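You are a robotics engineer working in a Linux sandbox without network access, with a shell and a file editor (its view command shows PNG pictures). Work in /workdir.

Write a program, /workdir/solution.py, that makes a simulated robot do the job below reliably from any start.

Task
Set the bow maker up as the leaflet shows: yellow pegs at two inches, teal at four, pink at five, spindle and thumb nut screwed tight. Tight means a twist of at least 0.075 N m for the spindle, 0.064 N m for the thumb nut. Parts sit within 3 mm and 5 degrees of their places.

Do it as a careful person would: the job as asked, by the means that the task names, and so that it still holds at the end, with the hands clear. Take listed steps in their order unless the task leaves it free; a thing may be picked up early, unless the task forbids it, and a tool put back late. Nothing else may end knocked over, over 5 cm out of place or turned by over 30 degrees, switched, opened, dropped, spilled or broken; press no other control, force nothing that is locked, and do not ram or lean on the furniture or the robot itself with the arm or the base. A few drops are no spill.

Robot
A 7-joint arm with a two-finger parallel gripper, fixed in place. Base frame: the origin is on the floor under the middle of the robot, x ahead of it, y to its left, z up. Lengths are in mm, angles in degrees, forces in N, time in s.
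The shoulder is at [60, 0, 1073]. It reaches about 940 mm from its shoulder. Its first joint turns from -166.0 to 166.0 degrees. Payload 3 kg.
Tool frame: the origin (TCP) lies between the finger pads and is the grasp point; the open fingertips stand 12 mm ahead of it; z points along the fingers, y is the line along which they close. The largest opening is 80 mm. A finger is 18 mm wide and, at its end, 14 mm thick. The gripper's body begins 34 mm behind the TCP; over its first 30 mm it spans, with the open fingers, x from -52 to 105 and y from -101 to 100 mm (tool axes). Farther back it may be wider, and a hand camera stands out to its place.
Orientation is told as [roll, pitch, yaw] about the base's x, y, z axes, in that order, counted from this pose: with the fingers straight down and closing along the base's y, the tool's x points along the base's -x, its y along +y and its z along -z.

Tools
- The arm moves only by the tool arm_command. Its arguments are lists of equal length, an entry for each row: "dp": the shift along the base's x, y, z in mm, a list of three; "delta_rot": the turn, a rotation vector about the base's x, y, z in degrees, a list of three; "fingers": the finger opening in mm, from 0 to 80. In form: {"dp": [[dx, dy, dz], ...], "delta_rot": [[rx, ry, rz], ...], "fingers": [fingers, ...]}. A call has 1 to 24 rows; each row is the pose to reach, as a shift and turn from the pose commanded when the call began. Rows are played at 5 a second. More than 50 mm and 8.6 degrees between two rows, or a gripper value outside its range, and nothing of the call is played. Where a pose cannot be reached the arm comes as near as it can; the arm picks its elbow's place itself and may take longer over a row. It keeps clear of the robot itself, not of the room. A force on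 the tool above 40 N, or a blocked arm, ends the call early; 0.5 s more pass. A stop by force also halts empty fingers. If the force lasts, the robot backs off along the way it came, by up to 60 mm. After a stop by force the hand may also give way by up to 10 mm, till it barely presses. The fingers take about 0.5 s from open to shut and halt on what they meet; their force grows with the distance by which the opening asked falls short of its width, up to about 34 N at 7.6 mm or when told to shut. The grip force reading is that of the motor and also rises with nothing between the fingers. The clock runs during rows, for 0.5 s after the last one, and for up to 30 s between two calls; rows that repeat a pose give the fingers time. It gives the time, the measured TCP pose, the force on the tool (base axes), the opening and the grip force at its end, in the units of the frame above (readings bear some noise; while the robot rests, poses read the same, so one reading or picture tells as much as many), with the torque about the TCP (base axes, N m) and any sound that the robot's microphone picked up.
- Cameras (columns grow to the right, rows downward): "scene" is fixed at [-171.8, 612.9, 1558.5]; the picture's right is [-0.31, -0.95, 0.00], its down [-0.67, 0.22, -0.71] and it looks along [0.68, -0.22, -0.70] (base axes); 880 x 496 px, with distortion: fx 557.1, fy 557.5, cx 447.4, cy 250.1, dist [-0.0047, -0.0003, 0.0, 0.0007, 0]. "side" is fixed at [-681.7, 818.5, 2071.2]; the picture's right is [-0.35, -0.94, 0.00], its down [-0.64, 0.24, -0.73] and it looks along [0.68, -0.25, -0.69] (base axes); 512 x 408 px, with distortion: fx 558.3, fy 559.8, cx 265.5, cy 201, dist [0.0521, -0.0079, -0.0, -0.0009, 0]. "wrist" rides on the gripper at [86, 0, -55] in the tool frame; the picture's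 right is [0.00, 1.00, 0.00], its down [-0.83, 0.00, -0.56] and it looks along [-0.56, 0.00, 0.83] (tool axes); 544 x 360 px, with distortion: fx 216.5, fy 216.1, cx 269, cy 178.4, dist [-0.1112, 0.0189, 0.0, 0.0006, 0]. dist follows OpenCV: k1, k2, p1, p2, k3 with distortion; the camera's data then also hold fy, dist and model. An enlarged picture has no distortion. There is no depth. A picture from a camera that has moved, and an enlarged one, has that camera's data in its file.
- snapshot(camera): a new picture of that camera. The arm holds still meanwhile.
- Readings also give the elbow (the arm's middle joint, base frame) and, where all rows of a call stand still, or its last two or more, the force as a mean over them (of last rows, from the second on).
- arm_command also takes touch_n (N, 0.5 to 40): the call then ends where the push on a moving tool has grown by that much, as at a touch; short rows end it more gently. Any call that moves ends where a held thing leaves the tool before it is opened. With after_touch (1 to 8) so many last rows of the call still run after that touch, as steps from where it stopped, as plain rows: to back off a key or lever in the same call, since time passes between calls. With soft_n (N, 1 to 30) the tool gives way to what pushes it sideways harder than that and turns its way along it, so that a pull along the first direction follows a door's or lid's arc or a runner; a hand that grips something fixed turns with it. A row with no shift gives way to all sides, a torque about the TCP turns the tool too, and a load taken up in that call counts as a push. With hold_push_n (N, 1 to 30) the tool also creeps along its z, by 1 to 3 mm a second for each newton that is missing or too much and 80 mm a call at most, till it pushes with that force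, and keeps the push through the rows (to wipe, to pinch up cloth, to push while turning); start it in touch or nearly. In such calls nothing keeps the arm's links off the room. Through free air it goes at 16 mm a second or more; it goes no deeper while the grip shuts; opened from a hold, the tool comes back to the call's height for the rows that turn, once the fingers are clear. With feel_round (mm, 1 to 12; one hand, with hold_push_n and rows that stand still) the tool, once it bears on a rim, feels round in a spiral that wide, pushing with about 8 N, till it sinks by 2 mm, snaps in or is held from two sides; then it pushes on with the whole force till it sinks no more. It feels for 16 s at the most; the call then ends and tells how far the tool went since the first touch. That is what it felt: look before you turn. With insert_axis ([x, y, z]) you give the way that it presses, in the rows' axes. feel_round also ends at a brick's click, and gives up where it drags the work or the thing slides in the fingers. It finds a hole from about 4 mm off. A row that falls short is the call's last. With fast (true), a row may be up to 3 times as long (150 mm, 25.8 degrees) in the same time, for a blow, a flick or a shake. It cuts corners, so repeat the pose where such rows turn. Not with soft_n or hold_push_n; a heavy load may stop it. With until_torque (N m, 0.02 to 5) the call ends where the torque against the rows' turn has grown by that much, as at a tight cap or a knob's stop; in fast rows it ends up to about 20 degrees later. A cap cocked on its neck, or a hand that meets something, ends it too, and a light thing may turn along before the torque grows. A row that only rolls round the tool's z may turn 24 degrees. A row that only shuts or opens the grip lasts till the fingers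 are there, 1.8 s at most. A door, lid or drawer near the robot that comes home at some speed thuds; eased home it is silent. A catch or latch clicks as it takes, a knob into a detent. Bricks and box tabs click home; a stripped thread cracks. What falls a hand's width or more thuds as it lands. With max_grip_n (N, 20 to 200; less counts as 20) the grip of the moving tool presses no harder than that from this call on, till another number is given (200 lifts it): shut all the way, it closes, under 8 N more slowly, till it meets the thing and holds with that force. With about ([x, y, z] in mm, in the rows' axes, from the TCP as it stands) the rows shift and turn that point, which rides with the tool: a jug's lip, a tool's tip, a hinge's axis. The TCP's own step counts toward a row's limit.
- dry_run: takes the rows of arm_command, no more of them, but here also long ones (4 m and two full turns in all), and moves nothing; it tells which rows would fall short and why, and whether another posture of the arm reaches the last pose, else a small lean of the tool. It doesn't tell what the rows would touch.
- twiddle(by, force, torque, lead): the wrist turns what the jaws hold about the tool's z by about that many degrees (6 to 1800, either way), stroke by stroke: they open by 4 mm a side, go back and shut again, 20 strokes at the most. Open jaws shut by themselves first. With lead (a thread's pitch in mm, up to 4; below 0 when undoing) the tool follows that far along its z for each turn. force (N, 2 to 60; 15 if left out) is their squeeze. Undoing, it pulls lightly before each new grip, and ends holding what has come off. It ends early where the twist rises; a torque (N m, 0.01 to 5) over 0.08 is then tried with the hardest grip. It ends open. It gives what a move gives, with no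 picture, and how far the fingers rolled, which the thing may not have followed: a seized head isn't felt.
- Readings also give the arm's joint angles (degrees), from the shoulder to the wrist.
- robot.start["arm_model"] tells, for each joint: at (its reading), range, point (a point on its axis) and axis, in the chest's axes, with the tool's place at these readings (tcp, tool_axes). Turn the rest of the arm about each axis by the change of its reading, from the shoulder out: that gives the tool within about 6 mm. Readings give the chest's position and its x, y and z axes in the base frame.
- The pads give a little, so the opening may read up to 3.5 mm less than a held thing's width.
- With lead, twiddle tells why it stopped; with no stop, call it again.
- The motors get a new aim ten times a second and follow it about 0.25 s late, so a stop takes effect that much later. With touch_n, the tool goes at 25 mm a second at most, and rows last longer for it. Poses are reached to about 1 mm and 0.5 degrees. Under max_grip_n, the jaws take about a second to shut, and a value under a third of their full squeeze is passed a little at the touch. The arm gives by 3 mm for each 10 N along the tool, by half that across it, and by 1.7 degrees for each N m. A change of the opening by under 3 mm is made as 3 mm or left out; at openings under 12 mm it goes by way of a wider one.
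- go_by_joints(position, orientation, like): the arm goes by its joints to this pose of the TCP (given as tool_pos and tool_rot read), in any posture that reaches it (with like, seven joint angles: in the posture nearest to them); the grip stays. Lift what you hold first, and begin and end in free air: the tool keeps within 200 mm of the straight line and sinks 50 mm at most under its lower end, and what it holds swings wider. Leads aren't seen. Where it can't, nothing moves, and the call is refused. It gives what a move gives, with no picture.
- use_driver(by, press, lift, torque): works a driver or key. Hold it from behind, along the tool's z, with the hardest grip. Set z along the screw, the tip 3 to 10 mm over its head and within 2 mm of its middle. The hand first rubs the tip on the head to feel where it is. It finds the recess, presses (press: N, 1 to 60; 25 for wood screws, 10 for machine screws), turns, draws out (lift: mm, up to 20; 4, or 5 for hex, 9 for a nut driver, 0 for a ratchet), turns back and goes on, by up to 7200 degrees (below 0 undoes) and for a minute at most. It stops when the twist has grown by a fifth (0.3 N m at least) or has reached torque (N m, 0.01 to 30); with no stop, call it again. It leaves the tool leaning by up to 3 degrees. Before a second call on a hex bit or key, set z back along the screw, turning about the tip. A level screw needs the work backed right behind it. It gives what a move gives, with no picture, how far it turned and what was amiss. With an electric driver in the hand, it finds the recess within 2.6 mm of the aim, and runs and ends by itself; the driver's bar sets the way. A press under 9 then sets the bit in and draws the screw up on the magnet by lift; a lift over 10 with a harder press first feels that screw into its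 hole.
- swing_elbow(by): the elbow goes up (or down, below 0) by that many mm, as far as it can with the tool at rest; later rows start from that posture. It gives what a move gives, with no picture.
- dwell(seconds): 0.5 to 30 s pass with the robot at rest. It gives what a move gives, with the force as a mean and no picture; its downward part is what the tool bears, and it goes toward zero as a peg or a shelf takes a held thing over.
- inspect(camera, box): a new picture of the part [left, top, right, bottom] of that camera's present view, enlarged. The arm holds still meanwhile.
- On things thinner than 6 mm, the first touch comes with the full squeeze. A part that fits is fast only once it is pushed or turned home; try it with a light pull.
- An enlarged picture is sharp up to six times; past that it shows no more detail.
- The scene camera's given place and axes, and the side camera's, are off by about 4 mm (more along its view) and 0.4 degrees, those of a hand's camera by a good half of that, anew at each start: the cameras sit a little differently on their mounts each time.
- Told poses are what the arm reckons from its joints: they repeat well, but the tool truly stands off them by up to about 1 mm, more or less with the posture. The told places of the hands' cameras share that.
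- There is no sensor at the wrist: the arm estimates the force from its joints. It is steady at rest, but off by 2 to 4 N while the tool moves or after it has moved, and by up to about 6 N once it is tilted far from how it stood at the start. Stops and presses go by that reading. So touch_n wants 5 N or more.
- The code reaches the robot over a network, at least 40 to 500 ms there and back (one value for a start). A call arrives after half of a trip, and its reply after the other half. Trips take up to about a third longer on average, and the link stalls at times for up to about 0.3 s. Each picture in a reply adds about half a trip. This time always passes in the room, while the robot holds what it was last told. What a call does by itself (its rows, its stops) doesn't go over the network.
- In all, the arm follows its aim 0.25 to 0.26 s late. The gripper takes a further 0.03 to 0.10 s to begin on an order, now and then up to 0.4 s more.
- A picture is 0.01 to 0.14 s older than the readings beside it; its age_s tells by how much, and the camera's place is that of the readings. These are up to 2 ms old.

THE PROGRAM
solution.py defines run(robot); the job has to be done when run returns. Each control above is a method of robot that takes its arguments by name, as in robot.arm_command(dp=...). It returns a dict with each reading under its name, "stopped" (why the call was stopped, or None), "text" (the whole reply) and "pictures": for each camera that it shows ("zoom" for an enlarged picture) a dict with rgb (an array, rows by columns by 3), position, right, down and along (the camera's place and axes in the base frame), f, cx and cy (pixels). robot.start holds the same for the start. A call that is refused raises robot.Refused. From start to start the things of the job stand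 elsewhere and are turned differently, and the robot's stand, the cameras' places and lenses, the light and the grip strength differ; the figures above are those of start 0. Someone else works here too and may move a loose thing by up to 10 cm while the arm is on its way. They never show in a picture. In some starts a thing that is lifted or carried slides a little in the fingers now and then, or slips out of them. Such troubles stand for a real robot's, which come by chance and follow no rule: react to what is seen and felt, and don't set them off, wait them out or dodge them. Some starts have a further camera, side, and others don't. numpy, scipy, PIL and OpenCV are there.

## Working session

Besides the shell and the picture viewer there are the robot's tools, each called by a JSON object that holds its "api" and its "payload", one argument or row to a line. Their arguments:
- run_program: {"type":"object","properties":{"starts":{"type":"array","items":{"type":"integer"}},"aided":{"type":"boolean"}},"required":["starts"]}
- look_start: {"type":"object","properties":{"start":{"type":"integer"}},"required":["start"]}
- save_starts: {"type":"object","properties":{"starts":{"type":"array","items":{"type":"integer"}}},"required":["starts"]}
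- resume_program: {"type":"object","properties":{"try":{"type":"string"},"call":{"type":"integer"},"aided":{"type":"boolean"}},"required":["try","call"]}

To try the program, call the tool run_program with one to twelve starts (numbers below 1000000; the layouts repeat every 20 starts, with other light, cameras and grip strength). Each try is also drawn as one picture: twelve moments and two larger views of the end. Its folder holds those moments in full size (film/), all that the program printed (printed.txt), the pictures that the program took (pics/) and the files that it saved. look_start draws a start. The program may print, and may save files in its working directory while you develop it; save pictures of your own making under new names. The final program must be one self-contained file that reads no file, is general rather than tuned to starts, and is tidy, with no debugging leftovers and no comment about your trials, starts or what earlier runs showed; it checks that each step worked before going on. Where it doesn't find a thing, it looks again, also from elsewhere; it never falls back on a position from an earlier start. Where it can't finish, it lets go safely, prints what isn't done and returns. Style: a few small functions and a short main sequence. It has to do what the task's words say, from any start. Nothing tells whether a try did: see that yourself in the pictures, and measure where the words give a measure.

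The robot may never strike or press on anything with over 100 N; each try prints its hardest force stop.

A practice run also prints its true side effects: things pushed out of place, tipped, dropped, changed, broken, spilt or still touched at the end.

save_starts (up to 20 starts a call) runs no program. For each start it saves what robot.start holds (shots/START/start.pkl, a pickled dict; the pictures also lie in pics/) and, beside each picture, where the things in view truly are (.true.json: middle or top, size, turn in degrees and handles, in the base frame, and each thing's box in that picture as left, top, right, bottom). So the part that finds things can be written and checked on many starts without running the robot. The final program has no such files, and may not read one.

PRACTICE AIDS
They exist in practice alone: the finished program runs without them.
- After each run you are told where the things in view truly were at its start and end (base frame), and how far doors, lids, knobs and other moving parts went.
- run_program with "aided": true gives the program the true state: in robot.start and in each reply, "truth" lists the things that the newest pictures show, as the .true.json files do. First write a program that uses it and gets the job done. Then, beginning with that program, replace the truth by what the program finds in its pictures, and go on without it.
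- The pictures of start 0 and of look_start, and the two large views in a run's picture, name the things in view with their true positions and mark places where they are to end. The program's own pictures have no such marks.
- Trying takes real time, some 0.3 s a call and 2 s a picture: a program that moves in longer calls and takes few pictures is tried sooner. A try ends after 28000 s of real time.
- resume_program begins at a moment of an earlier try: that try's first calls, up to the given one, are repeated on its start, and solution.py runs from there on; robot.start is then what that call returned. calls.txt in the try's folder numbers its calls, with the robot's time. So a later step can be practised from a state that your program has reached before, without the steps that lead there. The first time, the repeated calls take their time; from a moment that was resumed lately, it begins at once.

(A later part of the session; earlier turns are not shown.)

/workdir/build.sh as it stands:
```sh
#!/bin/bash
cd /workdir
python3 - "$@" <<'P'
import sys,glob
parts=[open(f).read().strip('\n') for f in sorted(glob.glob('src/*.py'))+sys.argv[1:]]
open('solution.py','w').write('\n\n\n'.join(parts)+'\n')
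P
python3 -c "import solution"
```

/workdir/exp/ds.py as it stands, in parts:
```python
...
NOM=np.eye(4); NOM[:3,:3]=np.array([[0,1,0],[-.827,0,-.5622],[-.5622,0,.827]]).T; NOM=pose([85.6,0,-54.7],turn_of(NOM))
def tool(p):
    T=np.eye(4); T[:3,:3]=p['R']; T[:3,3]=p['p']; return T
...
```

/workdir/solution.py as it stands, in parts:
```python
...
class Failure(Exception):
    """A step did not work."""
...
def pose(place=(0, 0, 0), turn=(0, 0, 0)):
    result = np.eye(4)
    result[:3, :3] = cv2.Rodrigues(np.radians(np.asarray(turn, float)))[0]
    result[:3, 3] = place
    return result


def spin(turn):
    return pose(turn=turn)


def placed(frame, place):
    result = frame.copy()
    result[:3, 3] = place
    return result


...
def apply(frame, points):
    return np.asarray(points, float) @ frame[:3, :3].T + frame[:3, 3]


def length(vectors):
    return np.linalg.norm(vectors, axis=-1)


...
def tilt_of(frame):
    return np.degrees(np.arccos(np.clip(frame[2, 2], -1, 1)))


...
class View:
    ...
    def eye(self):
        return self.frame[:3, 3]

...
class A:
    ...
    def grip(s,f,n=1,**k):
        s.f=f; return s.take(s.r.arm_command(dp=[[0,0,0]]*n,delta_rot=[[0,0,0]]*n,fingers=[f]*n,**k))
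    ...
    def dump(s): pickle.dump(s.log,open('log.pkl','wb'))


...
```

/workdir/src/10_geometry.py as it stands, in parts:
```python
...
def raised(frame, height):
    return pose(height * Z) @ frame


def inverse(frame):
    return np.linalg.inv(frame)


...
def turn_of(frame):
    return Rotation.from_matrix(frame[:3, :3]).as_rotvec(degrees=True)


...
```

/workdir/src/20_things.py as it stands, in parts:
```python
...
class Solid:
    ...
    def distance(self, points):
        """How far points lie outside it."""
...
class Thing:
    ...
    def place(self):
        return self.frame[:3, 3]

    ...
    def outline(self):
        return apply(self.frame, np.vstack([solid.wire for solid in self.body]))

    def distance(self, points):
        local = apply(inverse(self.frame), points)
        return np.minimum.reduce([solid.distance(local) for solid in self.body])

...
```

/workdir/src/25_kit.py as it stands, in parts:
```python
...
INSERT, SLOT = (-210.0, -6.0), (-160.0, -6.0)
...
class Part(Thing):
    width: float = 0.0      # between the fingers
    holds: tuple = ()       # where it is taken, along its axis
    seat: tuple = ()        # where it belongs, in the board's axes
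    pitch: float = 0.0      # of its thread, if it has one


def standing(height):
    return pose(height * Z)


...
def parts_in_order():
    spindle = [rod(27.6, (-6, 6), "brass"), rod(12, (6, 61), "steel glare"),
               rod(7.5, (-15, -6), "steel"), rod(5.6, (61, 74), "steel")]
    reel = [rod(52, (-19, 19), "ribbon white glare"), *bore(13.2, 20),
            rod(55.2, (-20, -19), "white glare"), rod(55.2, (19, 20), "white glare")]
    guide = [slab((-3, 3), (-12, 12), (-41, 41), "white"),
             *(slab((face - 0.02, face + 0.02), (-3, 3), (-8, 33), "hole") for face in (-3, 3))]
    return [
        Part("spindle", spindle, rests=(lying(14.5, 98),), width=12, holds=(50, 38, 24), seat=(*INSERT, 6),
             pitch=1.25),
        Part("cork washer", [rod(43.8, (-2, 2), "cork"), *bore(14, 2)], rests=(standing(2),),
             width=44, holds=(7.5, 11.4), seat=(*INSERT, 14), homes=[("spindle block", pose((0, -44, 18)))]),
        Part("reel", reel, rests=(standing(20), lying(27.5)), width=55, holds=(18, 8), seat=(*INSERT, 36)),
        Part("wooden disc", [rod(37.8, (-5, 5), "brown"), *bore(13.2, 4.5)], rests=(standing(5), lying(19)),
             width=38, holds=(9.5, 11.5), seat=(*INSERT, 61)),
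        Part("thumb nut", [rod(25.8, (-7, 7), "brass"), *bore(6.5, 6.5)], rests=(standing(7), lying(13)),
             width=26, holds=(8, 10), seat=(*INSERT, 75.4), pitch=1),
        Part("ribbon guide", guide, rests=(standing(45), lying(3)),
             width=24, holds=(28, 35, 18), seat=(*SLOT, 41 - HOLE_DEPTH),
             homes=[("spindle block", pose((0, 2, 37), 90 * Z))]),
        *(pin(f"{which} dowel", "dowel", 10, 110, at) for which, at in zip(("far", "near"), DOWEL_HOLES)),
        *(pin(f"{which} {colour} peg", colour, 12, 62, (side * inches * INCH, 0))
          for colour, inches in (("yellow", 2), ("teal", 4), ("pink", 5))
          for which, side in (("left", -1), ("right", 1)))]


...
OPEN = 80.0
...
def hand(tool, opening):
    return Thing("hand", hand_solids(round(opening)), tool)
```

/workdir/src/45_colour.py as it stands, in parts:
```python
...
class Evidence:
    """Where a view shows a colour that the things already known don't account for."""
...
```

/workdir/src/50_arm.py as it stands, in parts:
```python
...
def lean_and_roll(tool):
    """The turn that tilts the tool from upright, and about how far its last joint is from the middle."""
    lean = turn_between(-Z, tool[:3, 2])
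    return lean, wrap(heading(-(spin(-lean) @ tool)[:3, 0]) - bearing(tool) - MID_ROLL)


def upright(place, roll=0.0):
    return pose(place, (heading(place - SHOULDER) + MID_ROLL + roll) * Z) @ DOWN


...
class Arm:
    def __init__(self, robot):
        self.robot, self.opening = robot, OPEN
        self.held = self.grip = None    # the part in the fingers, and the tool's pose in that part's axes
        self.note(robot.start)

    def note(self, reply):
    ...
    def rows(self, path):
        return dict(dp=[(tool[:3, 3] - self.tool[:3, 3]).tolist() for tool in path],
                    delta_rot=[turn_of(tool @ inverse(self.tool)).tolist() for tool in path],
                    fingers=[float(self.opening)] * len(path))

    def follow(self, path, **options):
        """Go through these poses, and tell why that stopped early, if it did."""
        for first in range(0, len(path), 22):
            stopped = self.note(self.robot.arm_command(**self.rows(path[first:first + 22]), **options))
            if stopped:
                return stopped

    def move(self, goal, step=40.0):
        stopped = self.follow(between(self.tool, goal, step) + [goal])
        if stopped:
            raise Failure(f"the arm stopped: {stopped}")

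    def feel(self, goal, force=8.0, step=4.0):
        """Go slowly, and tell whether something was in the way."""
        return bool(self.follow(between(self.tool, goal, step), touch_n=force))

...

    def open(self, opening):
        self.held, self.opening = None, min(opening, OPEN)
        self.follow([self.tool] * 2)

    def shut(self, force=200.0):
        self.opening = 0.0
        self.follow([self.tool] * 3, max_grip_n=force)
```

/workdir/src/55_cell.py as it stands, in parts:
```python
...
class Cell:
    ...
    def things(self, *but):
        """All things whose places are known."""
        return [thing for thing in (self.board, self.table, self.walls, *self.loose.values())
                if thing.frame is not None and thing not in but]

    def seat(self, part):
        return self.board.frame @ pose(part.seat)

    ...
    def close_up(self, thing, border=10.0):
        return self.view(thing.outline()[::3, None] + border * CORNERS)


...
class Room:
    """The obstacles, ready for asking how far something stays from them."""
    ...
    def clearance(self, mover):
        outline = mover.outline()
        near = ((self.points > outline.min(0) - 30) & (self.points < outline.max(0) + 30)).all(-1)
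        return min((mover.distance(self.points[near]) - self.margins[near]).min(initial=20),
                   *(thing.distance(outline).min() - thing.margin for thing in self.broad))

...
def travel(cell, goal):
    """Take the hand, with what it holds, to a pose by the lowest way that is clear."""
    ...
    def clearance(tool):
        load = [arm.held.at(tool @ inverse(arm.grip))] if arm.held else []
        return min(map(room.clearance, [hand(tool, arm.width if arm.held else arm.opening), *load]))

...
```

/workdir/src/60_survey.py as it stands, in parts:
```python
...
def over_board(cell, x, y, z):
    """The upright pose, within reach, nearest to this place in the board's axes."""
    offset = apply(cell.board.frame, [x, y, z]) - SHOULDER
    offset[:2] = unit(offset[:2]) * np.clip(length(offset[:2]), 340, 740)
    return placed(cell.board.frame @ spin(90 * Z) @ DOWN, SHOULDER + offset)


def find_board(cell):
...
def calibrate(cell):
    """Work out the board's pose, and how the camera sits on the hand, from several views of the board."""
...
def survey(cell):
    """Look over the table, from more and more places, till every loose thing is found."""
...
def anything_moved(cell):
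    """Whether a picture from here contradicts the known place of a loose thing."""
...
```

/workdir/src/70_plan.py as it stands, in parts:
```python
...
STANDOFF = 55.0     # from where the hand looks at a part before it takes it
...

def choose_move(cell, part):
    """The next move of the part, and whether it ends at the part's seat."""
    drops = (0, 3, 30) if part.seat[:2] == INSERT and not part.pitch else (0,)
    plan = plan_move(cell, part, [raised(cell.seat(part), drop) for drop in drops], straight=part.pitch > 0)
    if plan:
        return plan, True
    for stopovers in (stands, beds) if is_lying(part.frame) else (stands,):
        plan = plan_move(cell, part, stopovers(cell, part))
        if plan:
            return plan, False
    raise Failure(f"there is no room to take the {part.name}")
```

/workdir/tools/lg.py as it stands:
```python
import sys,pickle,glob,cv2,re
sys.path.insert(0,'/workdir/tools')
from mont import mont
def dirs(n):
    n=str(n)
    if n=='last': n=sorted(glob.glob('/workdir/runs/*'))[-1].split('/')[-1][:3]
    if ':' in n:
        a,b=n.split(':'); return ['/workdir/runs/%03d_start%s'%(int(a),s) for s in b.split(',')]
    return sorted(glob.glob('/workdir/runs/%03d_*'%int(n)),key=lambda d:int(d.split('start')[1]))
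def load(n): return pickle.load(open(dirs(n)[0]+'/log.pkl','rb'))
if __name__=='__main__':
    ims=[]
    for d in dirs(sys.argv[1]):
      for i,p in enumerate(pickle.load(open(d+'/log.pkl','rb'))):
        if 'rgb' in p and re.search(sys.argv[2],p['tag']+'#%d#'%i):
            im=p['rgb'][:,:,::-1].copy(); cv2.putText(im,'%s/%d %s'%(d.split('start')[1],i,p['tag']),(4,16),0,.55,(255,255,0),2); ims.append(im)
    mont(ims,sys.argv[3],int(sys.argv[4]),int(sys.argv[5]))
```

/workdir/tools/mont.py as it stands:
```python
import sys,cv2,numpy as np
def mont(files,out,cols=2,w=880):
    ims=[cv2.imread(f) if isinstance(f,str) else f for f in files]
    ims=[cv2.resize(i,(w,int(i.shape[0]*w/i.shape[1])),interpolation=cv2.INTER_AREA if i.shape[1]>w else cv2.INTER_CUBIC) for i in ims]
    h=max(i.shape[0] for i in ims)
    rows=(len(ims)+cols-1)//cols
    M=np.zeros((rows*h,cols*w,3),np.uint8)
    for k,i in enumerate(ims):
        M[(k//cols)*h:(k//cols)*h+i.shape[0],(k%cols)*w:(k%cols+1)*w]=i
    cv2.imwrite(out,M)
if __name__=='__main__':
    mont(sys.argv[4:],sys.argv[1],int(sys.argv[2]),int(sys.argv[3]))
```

View /workdir/start0/pics/000_scene.png

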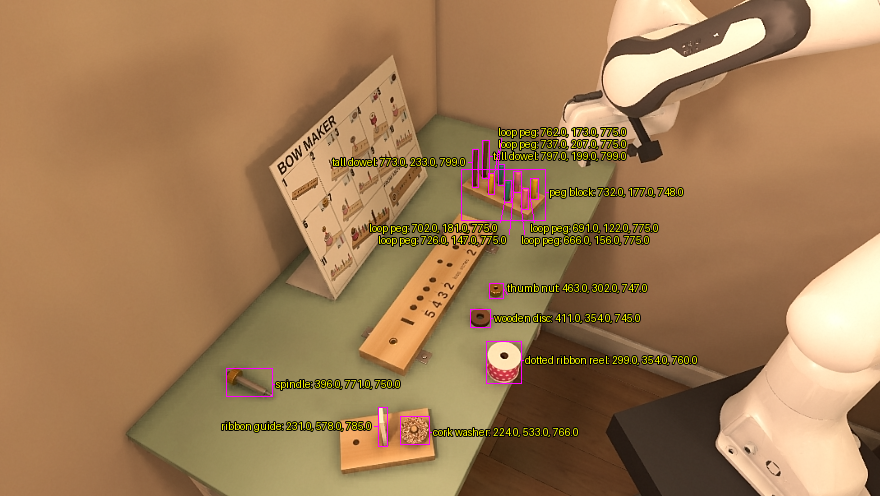

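```bash
cd /workdir; cat exp/e3.py exp/e4.py exp/e5.py; cat dev/collect.py | head -40
```

```text
def run(robot):
    a=A(robot)
    try:
        col=np.array([416.8,793.3,754.7]); ax=np.array([-0.6672,-0.729,-0.1528])
        a.move([420,450,950],down(100),f=26); a.move([350,550,900],down(227.5))
        R=down(227.5)@rotv([0,48,0]); print(R[:,2])
        g=col+38*ax; g[2]=757; g=g-[*(R[:2,2]*3),0]
        a.move(g+60*Z,R); a.show('pre'); brief(a.last); a.zoom(g,50,tag='pre')
        a.move(g+15*Z,R); a.move(g,R,touch_n=8); a.show('at'); a.grip(0); a.show('shut'); brief(a.last); a.zoom(g-20*ax,35,tag='held')
        side(a,g)
        Rp=np.array([np.cross(a.R[:,1],ax),a.R[:,1],ax]).T; U,_,V=np.linalg.svd(Rp); Rp=U@V
        Gp=a.R.T@(col-14*ax-a.p); Gp[1]=0; GR=Rp.T@a.R
        a.move(a.p+120*Z); a.show('up'); a.move([400,600,900])
        h=B(-127,0)
        R=down(200)@rotv([0,-50.8,0]); print((R@GR.T)[:,2])
        a.move(h+60*Z-R@Gp,R); a.show('over'); brief(a.last)
        a.move(h+6*Z-R@Gp,R); a.zoom(h+15*Z,35,tag='over'); side(a,h+30*Z); tr(a,'spindle')
        a.move(h-10*Z-R@Gp,R,touch_n=6,step=2); a.show('in'); brief(a.last); side(a,h+30*Z); tr(a,'spindle')
        a.grip(34); a.move(a.p-50*R[:,2]+40*Z); a.move(h+130*Z,down(130)); a.move(h+130*Z,down(45)); a.zoom(h+40*Z,45,tag='stand'); tr(a,'spindle')
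        a.move(h+130*Z+BR@[0,80,0],down(45),hold=2); a.zoom(h+40*Z,20,tag='stand')
        a.move(B(-208,74,110),down(45),hold=2); a.zoom(B(-208,-6),20,tag='ins')
    finally: a.dump()
def run(robot):
    a=A(robot); a.r.start['pictures']={'scene':robot.snapshot(camera='scene')['pictures']['scene']}
    try:
        s=np.array([459.8,467.5,820]); h=B(-210,-6.2)
        a.move(s+50*Z,down(215),f=26); a.move(s); a.grip(0); a.show('shut'); off=s-a.p; off[2]=753.5-a.p[2]
        a.move(s+30*Z); a.move(h+6*Z-off,hold=1); a.show('over')
        a.move(h-10*Z-off,touch_n=6,step=1.5); a.show('in'); side(a,h+30*Z); tr(a,'spindle')
        for i in range(4):
            r=turn(a,80,hold_push_n=6); a.show('t'); side(a,h+30*Z); tr(a,'spindle')
        brief(r)
        p=a.p; a.move(p+3*Z,touch_n=6,step=.5); a.show('pull'); a.move(p)
        for i in range(3):
            r=a.take(robot.twiddle(by=1800,lead=1.25,torque=0.15,force=20)); a.show('tw'); brief(r); side(a,h+30*Z); tr(a,'spindle')
    finally: a.dump()
def run(robot):
    a=A(robot); a.r.start['pictures']={'scene':robot.snapshot(camera='scene')['pictures']['scene']}
    try:
        h=B(-210,-6.2); H=lambda z: np.r_[h[:2],z]
        a.move(H(818),down(70),f=20); a.grip(0); a.show('shut')
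        for d in(2,2,2,2,4,8,20,20):
            r=turn(a,d,step=4); a.show('t')
        side(a,h+30*Z); tr(a,'spindle'); a.grip(24); a.show('open'); a.move(H(880),f=60)
        def pick(p,yaw,f):
            p=np.array(p); a.move([*p[:2],880],down(yaw),f=f); a.move(p+12*Z); a.move(p,touch_n=8); a.grip(0,max_grip_n=20); a.show('pick'); a.move([*p[:2],895])
        pick([222.7,532.6,772],81,56); a.move(H(855),down(45),hold=1); a.zoom(a.p-5*Z,30,tag='washer'); a.move(H(811),touch_n=6,step=4); a.show('in'); side(a,h+30*Z);tr(a,'cork washer'); a.grip(56); a.show('open'); a.move(H(880)); a.zoom(h+30*Z,45,tag='on'); tr(a,'cork washer')
        pick([297.5,354,778],45,70); a.move(H(885),hold=1); a.zoom(a.p-15*Z,45,tag='reel'); a.move(H(812),touch_n=6,step=4); a.show('in'); side(a,h+30*Z); a.grip(68); a.move(H(880)); a.zoom(h+40*Z,45,tag='on');tr(a,'dotted ribbon reel')
        pick([410.1,353.7,754],45,52); a.move(H(860),hold=1); a.zoom(a.p-8*Z,30,tag='disc'); a.move(H(826),touch_n=6,step=3); a.show('in'); a.grip(50); a.move(H(880)); a.zoom(h+50*Z,45,tag='on');tr(a,'wooden disc')
        pick([462.9,302.6,755],200,40); a.move(H(863),down(215),hold=1); a.zoom(a.p-8*Z,25,tag='nut'); a.move(H(845),touch_n=6,step=1.5); a.show('in'); side(a,h+50*Z); tr(a,'thumb nut')
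        turn(a,260,hold_push_n=5); a.show('t'); side(a,h+50*Z); tr(a,'thumb nut')
    finally: a.dump()
DOWN = spin(180 * Y)
INCH=25.4
HOLES=INCH*np.array([-5,-4,-3,-2,2,3,4,5])
def search_board(view, height):
    step = 3.0
    plane = grid(np.arange(-900, 1100, step), np.arange(-1000, 1000, step), height)
    pixels = view.project(plane)
    shade = np.log(sample(view.rgb[..., 0], pixels) + 8)
    spots = np.minimum(cv2.morphologyEx(shade, cv2.MORPH_BLACKHAT, np.ones((7, 7))), 0.6) * view.contains(pixels)
    dark = np.array([(u, v) for u in HOLES for v in (0, -35)] + [(0,10.5),(0,-10.5),(-158,5),(-158,-5),(-210,-6)])
    patch = grid(*[np.arange(-86, 87) * step] * 2)
    best = (0, None)
    for yaw in range(0, 360, 3):
        local = apply(spin(-yaw * Z), patch)[..., :2]
        inside = (abs(local - [-50, -6]) < [200, 45]).all(-1)
        marked = length(local[:, :, None] - dark).min(-1) < 6.5
        kernel = marked / marked.sum() - 1.5 * inside / inside.sum()
        _, score, _, (column, row) = cv2.minMaxLoc(cv2.filter2D(spots, -1, kernel))
        if score > best[0]:
            best = score, pose(plane[row, column], yaw * Z)
    return best
import pickle
def run(robot):
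    a=A(robot); a.w={k:robot.start['pictures']['wrist'][k] for k in a.w}
    truth=list(robot.start['truth'])
    for c,p in robot.start['pictures'].items(): a.keep(p,'start',c,robot.start)
    sc,B=search_board(View(robot.start['pictures']['scene']),762); y0=heading(B[:3,1]); a.log[0]['board']=B
    try:
        def lookfrom(P,yaw,dist,ang,tilt=0,roll=0):
            R=down(y0+yaw)@rotv([0,tilt,0])@rotv([roll,0,0]); d=R@[-np.sin(np.radians(ang)),0,np.cos(np.radians(ang))]
            a.move(np.array(P)-d*dist-R@[86,0,-55],R,hold=1)
        for u in(250,-50,-350):
            a.move(apply(B,[u,-90,240]),down(y0),hold=1,step=48); truth+=a.snap(tag='survey')['truth']
            for t in a.log[-1]['truth']:
                q=apply(inverse(B),t['centre'])
                if abs(q[0]-u)<=150 and t['name'] in('spindle','thumb nut','wooden disc','dotted ribbon reel','cork washer'): a.zoom(t['centre'],55,tag='far '+t['name'])
        M=apply(B,[0,-30,0])
        for yaw,d,ang,tl,rl in((0,220,20,0,20),(0,220,20,0,-20),(-75,220,25,0,0),(0,230,25,-25,0),(0,190,20,0,0),(75,220,25,0,0)):
            lookfrom(M,yaw,d,ang,tl,rl); a.zoom(M,105,tag='cal')
        a.move(R=down(y0),f=0); a.grip(0); a.zoom(a.p-3*Z,17,tag='fing'); a.f=80
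```

```bash
cd /workdir; cat runs/006_start0/printed.txt | cut -c1-260 | head -30; echo; cat runs/007_start0/printed.txt | cut -c1-260 | head -40; echo; cat runs/008_start0/printed.txt | cut -c1-260 | head -50
```

```text
shut 45.4 [460.8, 468.0, 820.5] [0.3, 0.1, 44.7] F [-0.4, -0.9, 0.6] T [0.09, -0.08, 0.14] w 11.8 34.5 None 
over 48.3 [398.3, 521.2, 837.7] [0.3, 0.1, 44.8] F [0.2, -0.2, -1.9] T [0.07, -0.17, -0.08] w 11.8 33.8 None 
   truth [398.0, 521.0, 815.0] 31.0 1 [770.0, 860.0]
in 51.0 [397.2, 522.7, 828.3] [0.2, 0.0, 44.8] F [-0.7, 2.1, -3.7] T [0.03, -0.13, 0.07] w 11.8 34.2 stopped in row 8: the force on the tool changed by as much as was asked; the commanded pose now lies on the row's line, as far along as the tool got 
   >> ['joint angles: [45.0, 33.3, 12.4, 110.9, -11.0, 37.0, 19.4]', "joints allow a turn about the tool's z of: [140.0, -260.0]", "stopped in row 8: the force on the tool changed by as much as was asked; the commanded pose now lies on the row's line, as far a
   truth [397.0, 522.0, 805.0] 33.0 0 [761.0, 850.0]
tw 70.5 [398.2, 520.7, 828.3] [0.4, 0.2, 104.6] F [1.3, -1.4, -0.7] T [0.05, 0.12, 0.03] w 0.0 0.1 the grip shut on nothing 
   >> ['mean force: [1.4, -1.41, -0.65]', 'joint angles: [42.7, 33.5, 14.7, 110.7, -13.0, 37.8, -39.2]', 'fingers rolled: 120.0', 'strokes: 2', 'stopped: the grip shut on nothing']
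   truth [401.0, 479.0, 772.0] 33.0 98 [747.0, 798.0]
tw 73.1 [398.2, 520.7, 828.3] [0.4, 0.2, 104.6] F [1.5, -1.5, -0.7] T [0.06, 0.14, 0.02] w 0.0 0.1 the jaws are shut, and hold nothing 
   >> ['mean force: [1.41, -1.43, -0.66]', 'joint angles: [42.7, 33.5, 14.7, 110.7, -13.0, 37.8, -39.2]', 'fingers rolled: 0.0', 'strokes: 0', 'stopped: the jaws are shut, and hold nothing']
   truth [401.0, 479.0, 772.0] 33.0 98 [747.0, 798.0]
tw 75.8 [398.2, 520.7, 828.3] [0.4, 0.2, 104.6] F [1.5, -1.5, -0.6] T [0.07, 0.14, 0.02] w 0.0 0.1 the jaws are shut, and hold nothing 
   >> ['mean force: [1.43, -1.43, -0.62]', 'joint angles: [42.7, 33.5, 14.7, 110.7, -13.0, 37.8, -39.2]', 'fingers rolled: 0.0', 'strokes: 0', 'stopped: the jaws are shut, and hold nothing']
   truth [401.0, 479.0, 772.0] 33.0 98 [747.0, 798.0]
tw 78.4 [398.2, 520.7, 828.3] [0.4, 0.2, 104.6] F [1.5, -1.4, -0.7] T [0.06, 0.13, 0.02] w 0.0 0.1 the jaws are shut, and hold nothing 
   >> ['mean force: [1.45, -1.42, -0.66]', 'joint angles: [42.7, 33.5, 14.7, 110.7, -13.0, 37.8, -39.2]', 'fingers rolled: 0.0', 'strokes: 0', 'stopped: the jaws are shut, and hold nothing']
   truth [401.0, 479.0, 772.0] 33.0 98 [747.0, 798.0]

shut 49.2 [460.2, 467.4, 820.2] [-0.1, -0.1, -145.1] F [0.2, -0.4, -1.3] T [0.15, -0.02, 0.09] w 12.2 34.1  
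over 51.7 [396.9, 522.2, 834.9] [-0.1, -0.1, -145.1] F [0.6, -2.0, -2.0] T [0.23, -0.09, -0.16] w 12.2 34.0  
in 54.0 [397.1, 522.3, 828.1] [-0.1, -0.1, -145.1] F [0.0, -0.8, 0.6] T [0.29, 0.14, 0.13] w 11.8 34.1 stopped in row 7: the force on the tool changed by as much as was aske 
   truth [397.0, 522.0, 805.0] 29.0 0 [761.0, 850.0]
t 56.0 [397.0, 522.0, 827.7] [0.0, 0.0, 134.8] F [-2.1, -2.4, 4.0] T [0.1, 0.23, 0.1] w 11.8 34.4  
   truth [397.0, 522.0, 805.0] -51.0 0 [760.0, 850.0]
t 58.1 [396.5, 522.0, 827.7] [0.2, 0.0, 54.7] F [-5.0, -4.6, 4.1] T [-0.05, -0.42, 0.07] w 11.8 34.0  
   truth [397.0, 522.0, 805.0] -132.0 0 [760.0, 849.0]
t 60.2 [396.4, 522.3, 827.3] [0.2, 0.0, -25.1] F [-2.2, -1.4, 3.9] T [0.01, -0.01, -0.1] w 11.8 34.7  
   truth [397.0, 522.0, 804.0] 148.0 0 [760.0, 849.0]
t 62.4 [396.4, 521.5, 821.2] [-0.5, 0.2, -86.6] F [3.4, -3.4, -5.7] T [0.0, 0.02, 0.18] w 11.8 34.1 stopped in row 4: the force on the tool passed its limit at 48 N (the  
   truth [397.0, 522.0, 804.0] 82.0 0 [760.0, 849.0]
   >> ['joint angles: [92.8, 41.1, -37.5, 109.1, 37.0, 42.7, 120.2]', 'out of reach, approached as far as the arm can: row 4 (row 4: joint 7 at its end (1 is at the shoulder); short by 0.0 mm and 3.0 degrees)', "joints allow a turn about the tool's z of: [10.0
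pull 64.6 [396.5, 521.5, 821.2] [-0.4, 0.2, -86.5] F [2.2, -2.4, -5.2] T [0.08, 0.08, 0.19] w 11.8 34.2 stopped in row 5: the force on the tool changed by as much as was aske 
tw 132.4 [396.0, 523.0, 817.1] [-1.2, 0.9, -76.3] F [0.7, -1.1, 0.0] T [0.06, -0.07, -0.04] w 19.8 0.1  
   >> ['mean force: [0.9, -1.05, -0.23]', 'joint angles: [76.9, 36.1, -20.4, 110.0, 22.0, 37.9, 118.7]', 'stops so far: 1, the hardest at 48 N', 'fingers rolled: 1070.0', 'strokes: 7']
   truth [397.0, 522.0, 801.0] 92.0 0 [756.0, 845.0]
tw 197.5 [395.7, 521.5, 813.7] [0.2, 0.4, 41.5] F [0.9, -0.1, -1.1] T [0.0, 0.18, -0.08] w 19.8 0.1 the twist at the wrist rose to the torque asked for 
   >> ['mean force: [0.79, -0.1, -1.01]', 'joint angles: [51.4, 34.3, 5.9, 110.9, -5.2, 35.4, 18.9]', 'stops so far: 1, the hardest at 48 N', 'fingers rolled: 775.0', 'strokes: 7', 'stopped: the twist at the wrist rose to the torque asked for']
   truth [397.0, 522.0, 798.0] 32.0 0 [753.0, 842.0]
tw 210.2 [395.2, 521.8, 813.8] [0.0, 0.3, 19.3] F [1.0, -1.3, -1.1] T [0.21, 0.09, -0.01] w 19.8 0.1 the twist at the wrist rose to the torque asked for 
   >> ['mean force: [1.08, -1.25, -1.11]', 'joint angles: [55.6, 34.1, 1.7, 111.0, -1.4, 35.2, 38.9]', 'stops so far: 1, the hardest at 48 N', 'fingers rolled: 13.0', 'strokes: 2', 'stopped: the twist at the wrist rose to the torque asked for']
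   truth [397.0, 522.0, 798.0] 31.0 0 [753.0, 842.0]

shut 214.3 [396.6, 521.8, 817.9] [-0.1, -0.1, 70.0] F [1.1, -0.4, -0.7] T [0.03, 0.07, -0.07] w 11.8 34.4  
t 215.2 [396.7, 522.0, 817.9] [-0.1, -0.1, 68.4] F [0.0, -1.0, -0.4] T [0.09, -0.14, 0.07] w 11.8 34.3  
t 216.2 [396.7, 522.1, 817.9] [0.0, -0.1, 66.2] F [1.6, -0.7, 1.0] T [-0.01, 0.06, 0.16] w 11.8 34.4  
t 217.1 [396.7, 522.2, 817.9] [0.0, -0.1, 64.6] F [2.9, -0.9, -0.5] T [-0.07, 0.18, 0.11] w 11.8 34.0  
t 218.1 [396.8, 522.3, 817.9] [0.0, -0.1, 62.8] F [3.0, -0.8, -1.3] T [0.23, 0.28, 0.25] w 11.8 34.1  
t 219.1 [396.6, 521.9, 817.9] [0.0, -0.1, 58.8] F [0.2, -1.2, -0.4] T [0.05, -0.03, 0.18] w 11.8 34.4  
t 220.2 [396.7, 522.0, 817.9] [0.0, -0.1, 50.3] F [0.3, -0.6, -0.1] T [0.15, -0.05, 0.02] w 12.2 34.2  
t 222.0 [396.7, 522.0, 817.9] [0.0, -0.1, 30.4] F [0.8, 0.2, 0.1] T [-0.13, 0.16, 0.26] w 12.2 34.2  
t 223.7 [396.5, 521.9, 817.9] [0.0, -0.1, 10.5] F [-0.6, -1.4, -1.4] T [0.22, 0.08, 0.09] w 12.2 34.6  
   truth [397.0, 522.0, 798.0] 31.0 0 [753.0, 842.0]
open 225.3 [396.6, 522.0, 818.0] [0.0, -0.1, 10.0] F [-0.2, -1.5, -0.3] T [0.14, -0.06, -0.13] w 23.9 0.0  
pick 234.4 [222.9, 532.3, 781.2] [0.3, -0.1, 81.0] F [1.1, -0.8, -1.1] T [0.06, 0.11, -0.08] w 9.1 21.0  
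in 239.0 [397.8, 523.3, 854.8] [0.1, 0.0, 45.0] F [0.6, -0.8, -0.1] T [0.0, 0.06, -0.02] w 0.0 26.9 stopped in row 2: the force on the tool changed by as much as was aske 
   truth [312.0, 529.0, 758.0] -13.0 0 [756.0, 760.0]
open 240.8 [397.8, 523.4, 854.8] [0.1, 0.0, 45.0] F [0.7, -0.6, -1.0] T [0.0, 0.06, -0.02] w 55.9 0.1  
   truth [312.0, 529.0, 758.0] -13.0 0 [756.0, 760.0]
pick 248.0 [297.6, 354.3, 777.7] [0.1, 0.0, 45.0] F [1.1, -0.9, 0.3] T [0.17, -0.01, 0.09] w 54.7 20.7  
in 256.2 [396.3, 522.1, 812.3] [0.1, 0.0, 45.0] F [0.4, -1.1, -0.1] T [0.01, -0.03, 0.09] w 54.7 20.7  
   truth [397.0, 522.0, 794.0] -161.0 0 [774.0, 814.0]
pick 265.2 [409.7, 353.3, 754.1] [0.1, 0.0, 45.0] F [0.2, -0.7, 0.6] T [0.15, 0.02, -0.01] w 36.5 20.1  
in 271.7 [397.0, 522.0, 842.0] [0.1, 0.0, 45.0] F [1.4, 0.4, -1.5] T [-0.12, 0.15, -0.1] w 36.5 19.6 stopped in row 9: the force on the tool changed by as much as was aske 
   truth [397.0, 522.0, 819.0] -149.0 0 [814.0, 824.0]
pick 282.9 [462.6, 302.6, 755.4] [-0.1, 0.0, -160.2] F [0.4, -0.6, 0.3] T [0.07, 0.0, 0.09] w 25.5 19.9  
in 289.0 [397.1, 521.6, 855.7] [-0.1, 0.2, -145.2] F [0.9, -0.8, 0.3] T [0.09, 0.09, 0.12] w 25.5 20.0 stopped in row 6: the force on the tool changed by as much as was aske 
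   truth [398.0, 522.0, 847.0] -115.0 0 [840.0, 854.0]
t 293.3 [396.5, 522.4, 851.1] [0.4, 0.0, -45.4] F [-1.4, -2.6, 6.3] T [0.01, 0.1, 0.1] w 25.5 20.3  
   truth [397.0, 522.0, 843.0] -17.0 0 [836.0, 850.0]
```

```bash
cd /workdir; df -h . | tail -1; ls runs/012_start1/pics | head; cat runs/012_start1/calls.txt | head -8; python3 - <<'P'
import pickle
s=pickle.load(open('shots/0/start.pkl','rb'))
print([ (j['range']) for j in s['arm_model']['joints']] if 'joints' in s['arm_model'] else s['arm_model'])
L=pickle.load(open('runs/012_start1/log.pkl','rb'))
print(L[0]['truth'][:2])
P
cd /workdir; python3 - <<'P'
import sys; sys.path.insert(0,'exp')
from ds import *
print(NOM, CAMERA, turn_of(inverse(NOM)@CAMERA))
P
```

```text
/dev/vda        252G  2.1G   80G   3% /
000_scene.json
000_scene.png
000_side.json
000_side.png
000_wrist.json
000_wrist.png
003_wrist.json
003_wrist.png
005_wrist.json
005_wrist.png
1 8.0 s arm_command
2 8.2 s snapshot
3 10.7 s arm_command
4 10.9 s snapshot
5 11.2 s inspect
6 11.5 s inspect
7 14.1 s arm_command
8 14.3 s snapshot
{'at': [12.86, -14.33, 0.62, 144.5, 0.12, 49.85, 13.27], 'range': [[-164.0, 164.0], [-99.0, 99.0], [-164.0, 164.0], [6.0, 174.0], [-164.0, 164.0], [-33.0, 179.0], [-209.0, 119.0]], 'point': [[60.0, 0.0, 0.0], [60.0, 0.0, 0.0], [-16.3, -17.4, 306.2], [61.5, 1.3, 326.6], [398.7, 81.5, 141.9], [398.7, 81.5, 141.9], [484.3, 101.8, 34.9]], 'axis': [[0.0, 0.0, 1.0], [-0.2226, 0.9749, 0.0], [-0.2413, -0.0551, 0.9689], [-0.2329, 0.9725, -0.0027], [0.7435, 0.1763, -0.6451], [-0.2315, 0.9728, -0.0011], [-0.0001, -0.0011, -1.0]], 'slides': [False, False, False, False, False, False, False], 'tcp': [484.3, 101.6, -65.1], 'tool_axes': [[-1.0, -0.0021, 0.0001], [-0.0021, 1.0, -0.0011], [-0.0001, -0.0011, -1.0]]}
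[{'name': 'tall dowel', 'centre': [711.0, 359.0, 799.0], 'size': [10.0, 10.0, 110.0], 'yaw': -15.0, 'tilt': 0, 'foot_top_z': [744.0, 854.0]}, {'name': 'tall dowel', 'centre': [751.0, 349.0, 799.0], 'size': [10.0, 10.0, 110.0], 'yaw': -15.0, 'tilt': 0, 'foot_top_z': [744.0, 854.0]}]
[[ -0.    -0.83  -0.56  85.6 ]
 [  1.    -0.    -0.     0.  ]
 [ -0.    -0.56   0.83 -54.7 ]
 [  0.     0.     0.     1.  ]] [[  0.    -0.83  -0.56  85.6 ]
 [  1.     0.     0.     0.  ]
 [  0.    -0.56   0.83 -54.7 ]
 [  0.     0.     0.     1.  ]] [ 0.01  0.   -0.  ]
```

```bash
cd /workdir; python3 - <<'P'
import re
def sub(f,a,b,n=1):
    s=open(f).read(); assert s.count(a)>=1,(f,a); open(f,'w').write(s.replace(a,b) if n==0 else s.replace(a,b,n))
# arm
sub('src/50_arm.py','self.robot, self.opening = robot, OPEN','self.robot, self.opening, self.is_shut = robot, OPEN, False')
sub('src/50_arm.py','fingers=[float(self.opening)] * len(path))','fingers=[0.0 if self.is_shut else float(self.opening)] * len(path))')
sub('src/50_arm.py','''    def open(self, opening):
        self.held, self.opening = None, min(opening, OPEN)
        self.follow([self.tool] * 2)

    def shut(self, force=200.0):
        self.opening = 0.0
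        self.follow([self.tool] * 3, max_grip_n=force)''','''    def back_off(self, distance):
        self.move(self.tool @ pose(-distance * Z), step=20)

    def open(self, opening):
        self.held, self.opening, self.is_shut = None, min(opening, OPEN), False
        self.follow([self.tool])

    def shut(self, force):
        self.is_shut = True
        self.follow([self.tool] * 2, max_grip_n=force)''')
# kit
sub('src/25_kit.py','''    pitch: float = 0.0      # of its thread, if it has one''','''    squeeze: float = 200.0  # the hardest grip that it bears, in newtons
    pitch: float = 0.0      # of its thread, if it has one
    run_in: float = 0.0     # how far above its seat its thread touches''')
sub('src/25_kit.py','''holds=(50, 38, 24), seat=(*INSERT, 6),
             pitch=1.25),''','''holds=(50, 38, 24, 56), seat=(*INSERT, 6),
             pitch=1.25, run_in=8),''')
sub('src/25_kit.py','''rests=(standing(2),),
             width=44,''','''rests=(standing(2),), squeeze=20,
             width=44,''')
sub('src/25_kit.py','''holds=(18, 8), seat=(*INSERT, 36)),''','''holds=(18, 8), seat=(*INSERT, 36),
             squeeze=20),''')
sub('src/25_kit.py','''seat=(*INSERT, 75.4), pitch=1),''','''seat=(*INSERT, 75.4), pitch=1, run_in=9.6),''')
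sub('src/70_plan.py','''def choose_move(cell, part):
    """The next move of the part, and whether it ends at the part's seat."""
    drops = (0, 3, 30) if part.seat[:2] == INSERT and not part.pitch else (0,)''','''def choose_move(cell, part):
    """The next move of the part, and whether it ends at the part's seat."""
    drops = (0, 3, 30) if part.seat[:2] == INSERT and not part.pitch else (part.run_in,)''')
P
cat > src/80_handle.py <<'P'
# ---------------------------------------------------------------- taking a part and putting it down

HOVER = 14.0        # from how high a held part is lined up with its hole
FIRST_TURN = 280.0  # of a threaded part, before the fingers let go of it
AT_REST = ([2, 2, 0.1, 0.1, 0.1, 2], [3, 3, 3, 6, 6, 6])
IN_HAND = ([0.3, 0.3, 0.3, 0.3, 0.3, 1], [2, 0.3, 3, 0.5, 4, 1], [6, 0.3, 8, 0.5, 12, 1])
IN_PLACE = ([0.7, 0.7, 0.3, 0.7, 0.7, 2], [0.7, 0.7, 5, 2, 2, 2])


def measure(cell, part, view, doubts, axes=None):
    """Correct the part's pose by a close-up, by no more than the picture calls for."""
    others, best = cell.things(part), (0, None)
    for rank, doubt in enumerate(doubts):
        frame, quality = fit(part, [view], others, doubt, axes)
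        best = max(best, (quality - 0.06 * rank, frame), key=lambda each: each[0])
    if best[0] < 0.4 or presence(part.at(best[1]), [Evidence(view, cell.table_tint, others)]) < -0.05:
        raise Failure(f"the {part.name} is not where it should be")
    part.frame = best[1]


def is_seated(cell, part):
    miss = inverse(cell.seat(part)) @ part.frame
    return length(miss[:3, 3]) < 2.5 and tilt_of(miss) < 4


def depth_of(cell, part, frame):
    """How far the part has to rise from this pose to be free of what it stands in or on."""
    room = Room(cell.things(part))
    return next((lift for lift in range(80, 0, -1) if room.clearance(part.at(raised(frame, lift))) < 0.5), 0)


def approach(cell, part, plan):
    """Bring the open hand before the part, and see that everything is still as planned."""
    standoff = plan.source @ plan.grip @ pose(-STANDOFF * Z)
    travel(cell, raised(standoff, 60))
    if anything_moved(cell):
        raise Failure("something has been moved")
    cell.arm.opening, part.frame = plan.opening, plan.source
    cell.arm.move(standoff)
    measure(cell, part, cell.close_up(part), AT_REST)


def take(cell, part, plan):
    arm, grasp = cell.arm, part.frame @ plan.grip
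    if Room(cell.things(part)).clearance(hand(grasp, plan.opening)) < 0:
        raise Failure(f"the {part.name} lies too near to something")
    arm.move(grasp @ pose(-40 * Z))
    if arm.feel(grasp, force=10):
        raise Failure(f"the hand met something on its way to the {part.name}")
    arm.shut(part.squeeze)
    if abs(arm.width - plan.width + 1) > 3.5:
        raise Failure(f"the fingers missed the {part.name}")
    miss = inverse(grasp) @ arm.tool
    arm.held, arm.grip = part, plan.grip @ pose(miss[:3, 3] * [1, 0, 1], turn_of(miss) * Y)


def line_up(cell, part, target):
    """See how the part sits in the fingers, and where its target is from here."""
    arm = cell.arm
    view = cell.close_up(part, border=HOVER + 6)
    measure(cell, part, view, IN_HAND, arm.tool)
    arm.grip = inverse(part.frame) @ arm.tool
    foot = [*target[:2, 3], part.at(target).outline()[:, 2].min()]
    base = min(cell.things(part), key=lambda thing: thing.distance(foot))
    frame, _ = fit(base, [view], cell.things(base), [0.6, 0.6, 0, 0, 0, 0])
    return frame @ inverse(base.frame) @ target


def insert(arm, target):
    """Lower the held part to the target, feeling for its hole if need be, and tell whether it got there."""
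    arm.feel(raised(target, -1) @ arm.grip, step=3)
    if arm.held.place[2] > target[2, 3] + 1.5:
        arm.follow([arm.tool] * 2, hold_push_n=12, feel_round=4, insert_axis=[0, 0, -1])
    return arm.held.place[2] < target[2, 3] + 1.5


def start_thread(arm, target):
    """Press the held part lightly on its thread and turn it, and tell whether it then resists a pull."""
    arm.feel(raised(target, -2) @ arm.grip, force=6, step=1.5)
    for _ in range(2):
        axis = pose(arm.held.place)
        arm.follow([axis @ spin(-turn * Z) @ inverse(axis) @ arm.tool for turn in np.linspace(7, FIRST_TURN / 2, 20)],
                   hold_push_n=6)
    pressed = arm.tool
    caught = arm.feel(raised(pressed, 8), force=13, step=0.7)
    if caught:
        arm.move(raised(pressed, 0.5))
    return caught


def put(cell, target, lower):
    """Carry the held part to the target, bring it in by the given means and let go of it."""
    arm, part = cell.arm, cell.arm.held
    depth = depth_of(cell, part, target)
    for _ in range(3):
        if arm.feel(raised(arm.tool, depth_of(cell, part, part.frame) + 10), force=30, step=5):
            raise Failure(f"the {part.name} did not come up")
        travel(cell, raised(target, depth + HOVER) @ arm.grip)
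        aim = line_up(cell, part, target)
        arm.move(raised(aim, depth + 5) @ arm.grip)
        if lower(arm, aim):
            arm.open(arm.opening)
            arm.back_off(STANDOFF)
            return
    raise Failure(f"the {part.name} did not go in")
P
cat > src/90_main.py <<'P'
# ---------------------------------------------------------------- the steps

def get_bearings(cell):
    find_board(cell)
    calibrate(cell)
    survey(cell)


def bring(cell, part):
    """Bring the part to its seat, by way of other places if it has to be taken anew."""
    for _ in range(5):
        plan, final = choose_move(cell, part)
        approach(cell, part, plan)
        if not is_seated(cell, part):
            take(cell, part, plan)
            cell.source = part.frame
            if final and part.pitch:
                put(cell, plan.target @ spin((FIRST_TURN / 2 - lean_and_roll(plan.target @ plan.grip)[1]) * Z), start_thread)
                part.fixed = True
                return
            put(cell, plan.target, insert)
            part.frame = placed(plan.target, cell.seat(part)[:3, 3]) if final else plan.target
            measure(cell, part, cell.close_up(part), IN_PLACE if final else AT_REST)
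        if is_seated(cell, part):
            part.fixed = True
            return
    raise Failure(f"the {part.name} did not come to its seat")


def tighten(cell, part):
    """Screw the part down until it is tight."""
    arm = cell.arm
    grasp = upright(part.place + max(part.holds) * Z)
    arm.open(part.width + 10)
    travel(cell, raised(grasp, STANDOFF))
    measure(cell, part, cell.close_up(part), IN_PLACE)
    grasp = upright(apply(part.frame, max(part.holds) * Z))
    if arm.feel(grasp, force=10):
        raise Failure(f"the hand met something on its way to the {part.name}")
    for _ in range(3):
        stopped = arm.note(cell.robot.twiddle(by=1800, lead=part.pitch, torque=0.15, force=20))
        if stopped:
            break
    arm.open(part.width + 10)
    part.frame = raised(part.frame, arm.tool[2, 3] - grasp[2, 3])
    arm.back_off(STANDOFF)
    measure(cell, part, cell.close_up(part), IN_PLACE)
    if "torque" not in str(stopped) or not is_seated(cell, part):
        raise Failure(f"the {part.name} is not tight yet")


def let_go(cell):
    """Put back whatever is held, or else down where it is, and draw the hand away."""
    arm = cell.arm
    if arm.held:
        with contextlib.suppress(Failure, cell.robot.Refused):
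            return put(cell, cell.source, insert)
    if arm.held:
        with contextlib.suppress(Failure, cell.robot.Refused):
            arm.feel(raised(arm.tool, -250))
    with contextlib.suppress(Failure, cell.robot.Refused):
        arm.open(arm.opening)
        arm.back_off(STANDOFF)


def persist(cell, step, part):
    """Do a step, looking the table over and beginning again where it fails, and tell whether it is done."""
    for attempt in range(6):
        try:
            if attempt or part.frame is None:
                survey(cell)
            if part.frame is None:
                raise Failure(f"the {part.name} was not found")
            step(cell, part)
            return True
        except (Failure, cell.robot.Refused) as failure:
            print(failure)
            let_go(cell)
    return False


def run(robot):
    cell = Cell(robot)
    get_bearings(cell)
    for index, part in enumerate(cell.parts):
        if not all(persist(cell, step, part) for step in ((bring, tighten) if part.pitch else (bring,))):
            print("Not done:", ", ".join(part.name for part in cell.parts[index:]))
            break
    else:
        print("The bow maker is set up.")
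    travel(cell, over_board(cell, -50, -140, 240))
P
cat > dev/log.py <<'P'
# ======== development only
import pickle as _pk, time as _tm, traceback as _tb
_L=[]; _S=dict(clock=0,truth=None,n=0,cell=None); _F=open('dev.txt','w',buffering=1)
def _say(*a): print('%4d %6.1f'%(_S['n'],_S['clock']),*a,file=_F)
def _r(v,k=1): return np.round(np.asarray(v,float),k).tolist()
class _Proxy:
    def __init__(s,r): s._r=r; s.start=r.start; s.Refused=r.Refused
    def __getattr__(s,name):
        def call(**k):
            who='/'.join(f.name for f in _tb.extract_stack()[:-1] if f.name in _WHO)
            try: r=getattr(s._r,name)(**k)
            except s.Refused as e: _say(who,name,'REFUSED',str(e)[:200]); raise
            _S['n']+=1; _S['clock']=r.get('clock',_S['clock'])
            if r.get('truth'): _S['truth']=r['truth']
            if 'tool_pos' in r:
                err=''
                if name=='arm_command': err='err %s'%_r(np.array(r['tool_pos'])-_S['cell'].arm.tool[:3,3]-k['dp'][-1])
                _say('  ',who,name[:4],len(k.get('dp',())),r['tool_pos'],r['tool_rot'],err,'F',r['force'],'w',r['gripper_width'],'j7',r['joint angles'][6],r.get('fingers rolled',''),('STOP '+r['stopped'][:110]) if r['stopped'] else '',('SOUND '+str(r['sound'])) if r.get('sound') else '',*[l[:200] for l in r['text'].split('\n') if any(w in l for w in('out of reach','felt','feel'))])
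            elif name=='dry_run' and r.get('would fall short'): _say('   dry_run short',str(r['would fall short'])[:120])
            return r
        return call
_WHO={'find_board','calibrate','survey','approach','take','put','travel','insert','start_thread','tighten','let_go','feel','open','shut','back_off'}
def _keep(view,tag,**k):
    c=_S['cell']; p=dict(view.picture); p['png']=cv2.imencode('.png',p.pop('rgb'))[1]
    _L.append(dict(p,tag=tag,cam=view.frame,tool=view.hand.frame,width=c.arm.width,n=_S['n'],truth=_S['truth'],tint=c.table_tint,mount=c.mount,
      state={t.name:(t.frame,t.fixed) for t in c.things()},table=[(s.middle,s.half) for s in c.table.solids],**k))
_measure=measure
def measure(cell,part,view,doubts,axes=None):
    kind={id(AT_REST):'rest',id(IN_HAND):'hand',id(IN_PLACE):'place'}.get(id(doubts),'other'); before=part.frame
    _keep(view,kind+' '+part.name,part=part.name,kind=kind); _S['fits']=[]
    try: _measure(cell,part,view,doubts,axes)
    finally:
        _L[-1]['after']=part.frame; A=(np.eye(4) if axes is None else axes)[:3,:3]; t=''
        if _S['truth']:
            mid=apply(part.frame,[0,0,29.5*(part.name=='spindle')]); e=min((mid-x['centre'] for x in _S['truth'] if x['name'].split()[-1]==part.name.split()[-1]),key=length,default=None)
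            t='vs truth %s'%(None if e is None else _r(e))
        _say('MEASURE',kind,part.name,'d',_r((part.place-before[:3,3])@A),_r(turn_of(part.frame@inverse(before))@A),'q',_S['fits'],t)
_fit=fit
def fit(*a,**k):
    f,q=_fit(*a,**k); _S.setdefault('fits',[]).append(round(float(q),2)); return f,q
_presence=presence
def presence(*a):
    q=_presence(*a); _S.setdefault('fits',[]).append('p%.2f'%q); return q
_line_up=line_up
def line_up(cell,part,target):
    aim=_line_up(cell,part,target); _say('AIM',_r(aim[:3,3]-target[:3,3],2),_S['fits'][-1]); return aim
_choose_move=choose_move
def choose_move(cell,part):
    t=_tm.process_time(); plan,fin=_choose_move(cell,part); f=lambda T:'%d/%d'%(length(lean_and_roll(T)[0]),lean_and_roll(T)[1])
    _say('PLAN',part.name,'final' if fin else 'stopover','cost %.1f'%plan.cost,'grip',_r(plan.grip[:3,3]),f(plan.source@plan.grip),'>',f(plan.target@plan.grip),'%.1fs'%(_tm.process_time()-t)); return plan,fin
_take_stock=take_stock
def take_stock(cell,views):
    for v in views[-4:]: _keep(v,'survey')
    old={n:t.frame for n,t in cell.loose.items()}; _take_stock(cell,views)
    _say('STOCK',{n:None if t.frame is None else _r(t.place,0) for n,t in cell.loose.items() if t.frame is None or (old[n] is None and any(o is not None for o in old.values())) or (old[n] is not None and length(old[n][:3,3]-t.place)>3)})
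_view=Cell.view
def _v(self,points=None):
    v=_view(self,points)
    if _tb.extract_stack()[-2].name=='anything_moved': _keep(v,'wide')
    return v
Cell.view=_v
_init=Cell.__init__
def _i(self,robot): _S['cell']=self; _init(self,robot)
Cell.__init__=_i
import builtins as _b
def print(*a,**k):
    if 'file' not in k: _say('PRINT',*a); a=('%d'%_S['n'],*a)
    _b.print(*a,**k)
_run=run
def run(robot):
    global _F
    _F=open('dev.txt','w',buffering=1)
    try: _run(_Proxy(robot))
    finally: _pk.dump(_L,open('log.pkl','wb')); _say('END cpu',round(_tm.process_time()))
P
sed -i "s/; _F=open('dev.txt','w',buffering=1)$//" dev/log.py; ./build.sh dev/log.py; grep -c . solution.py
```

```text
1071
```

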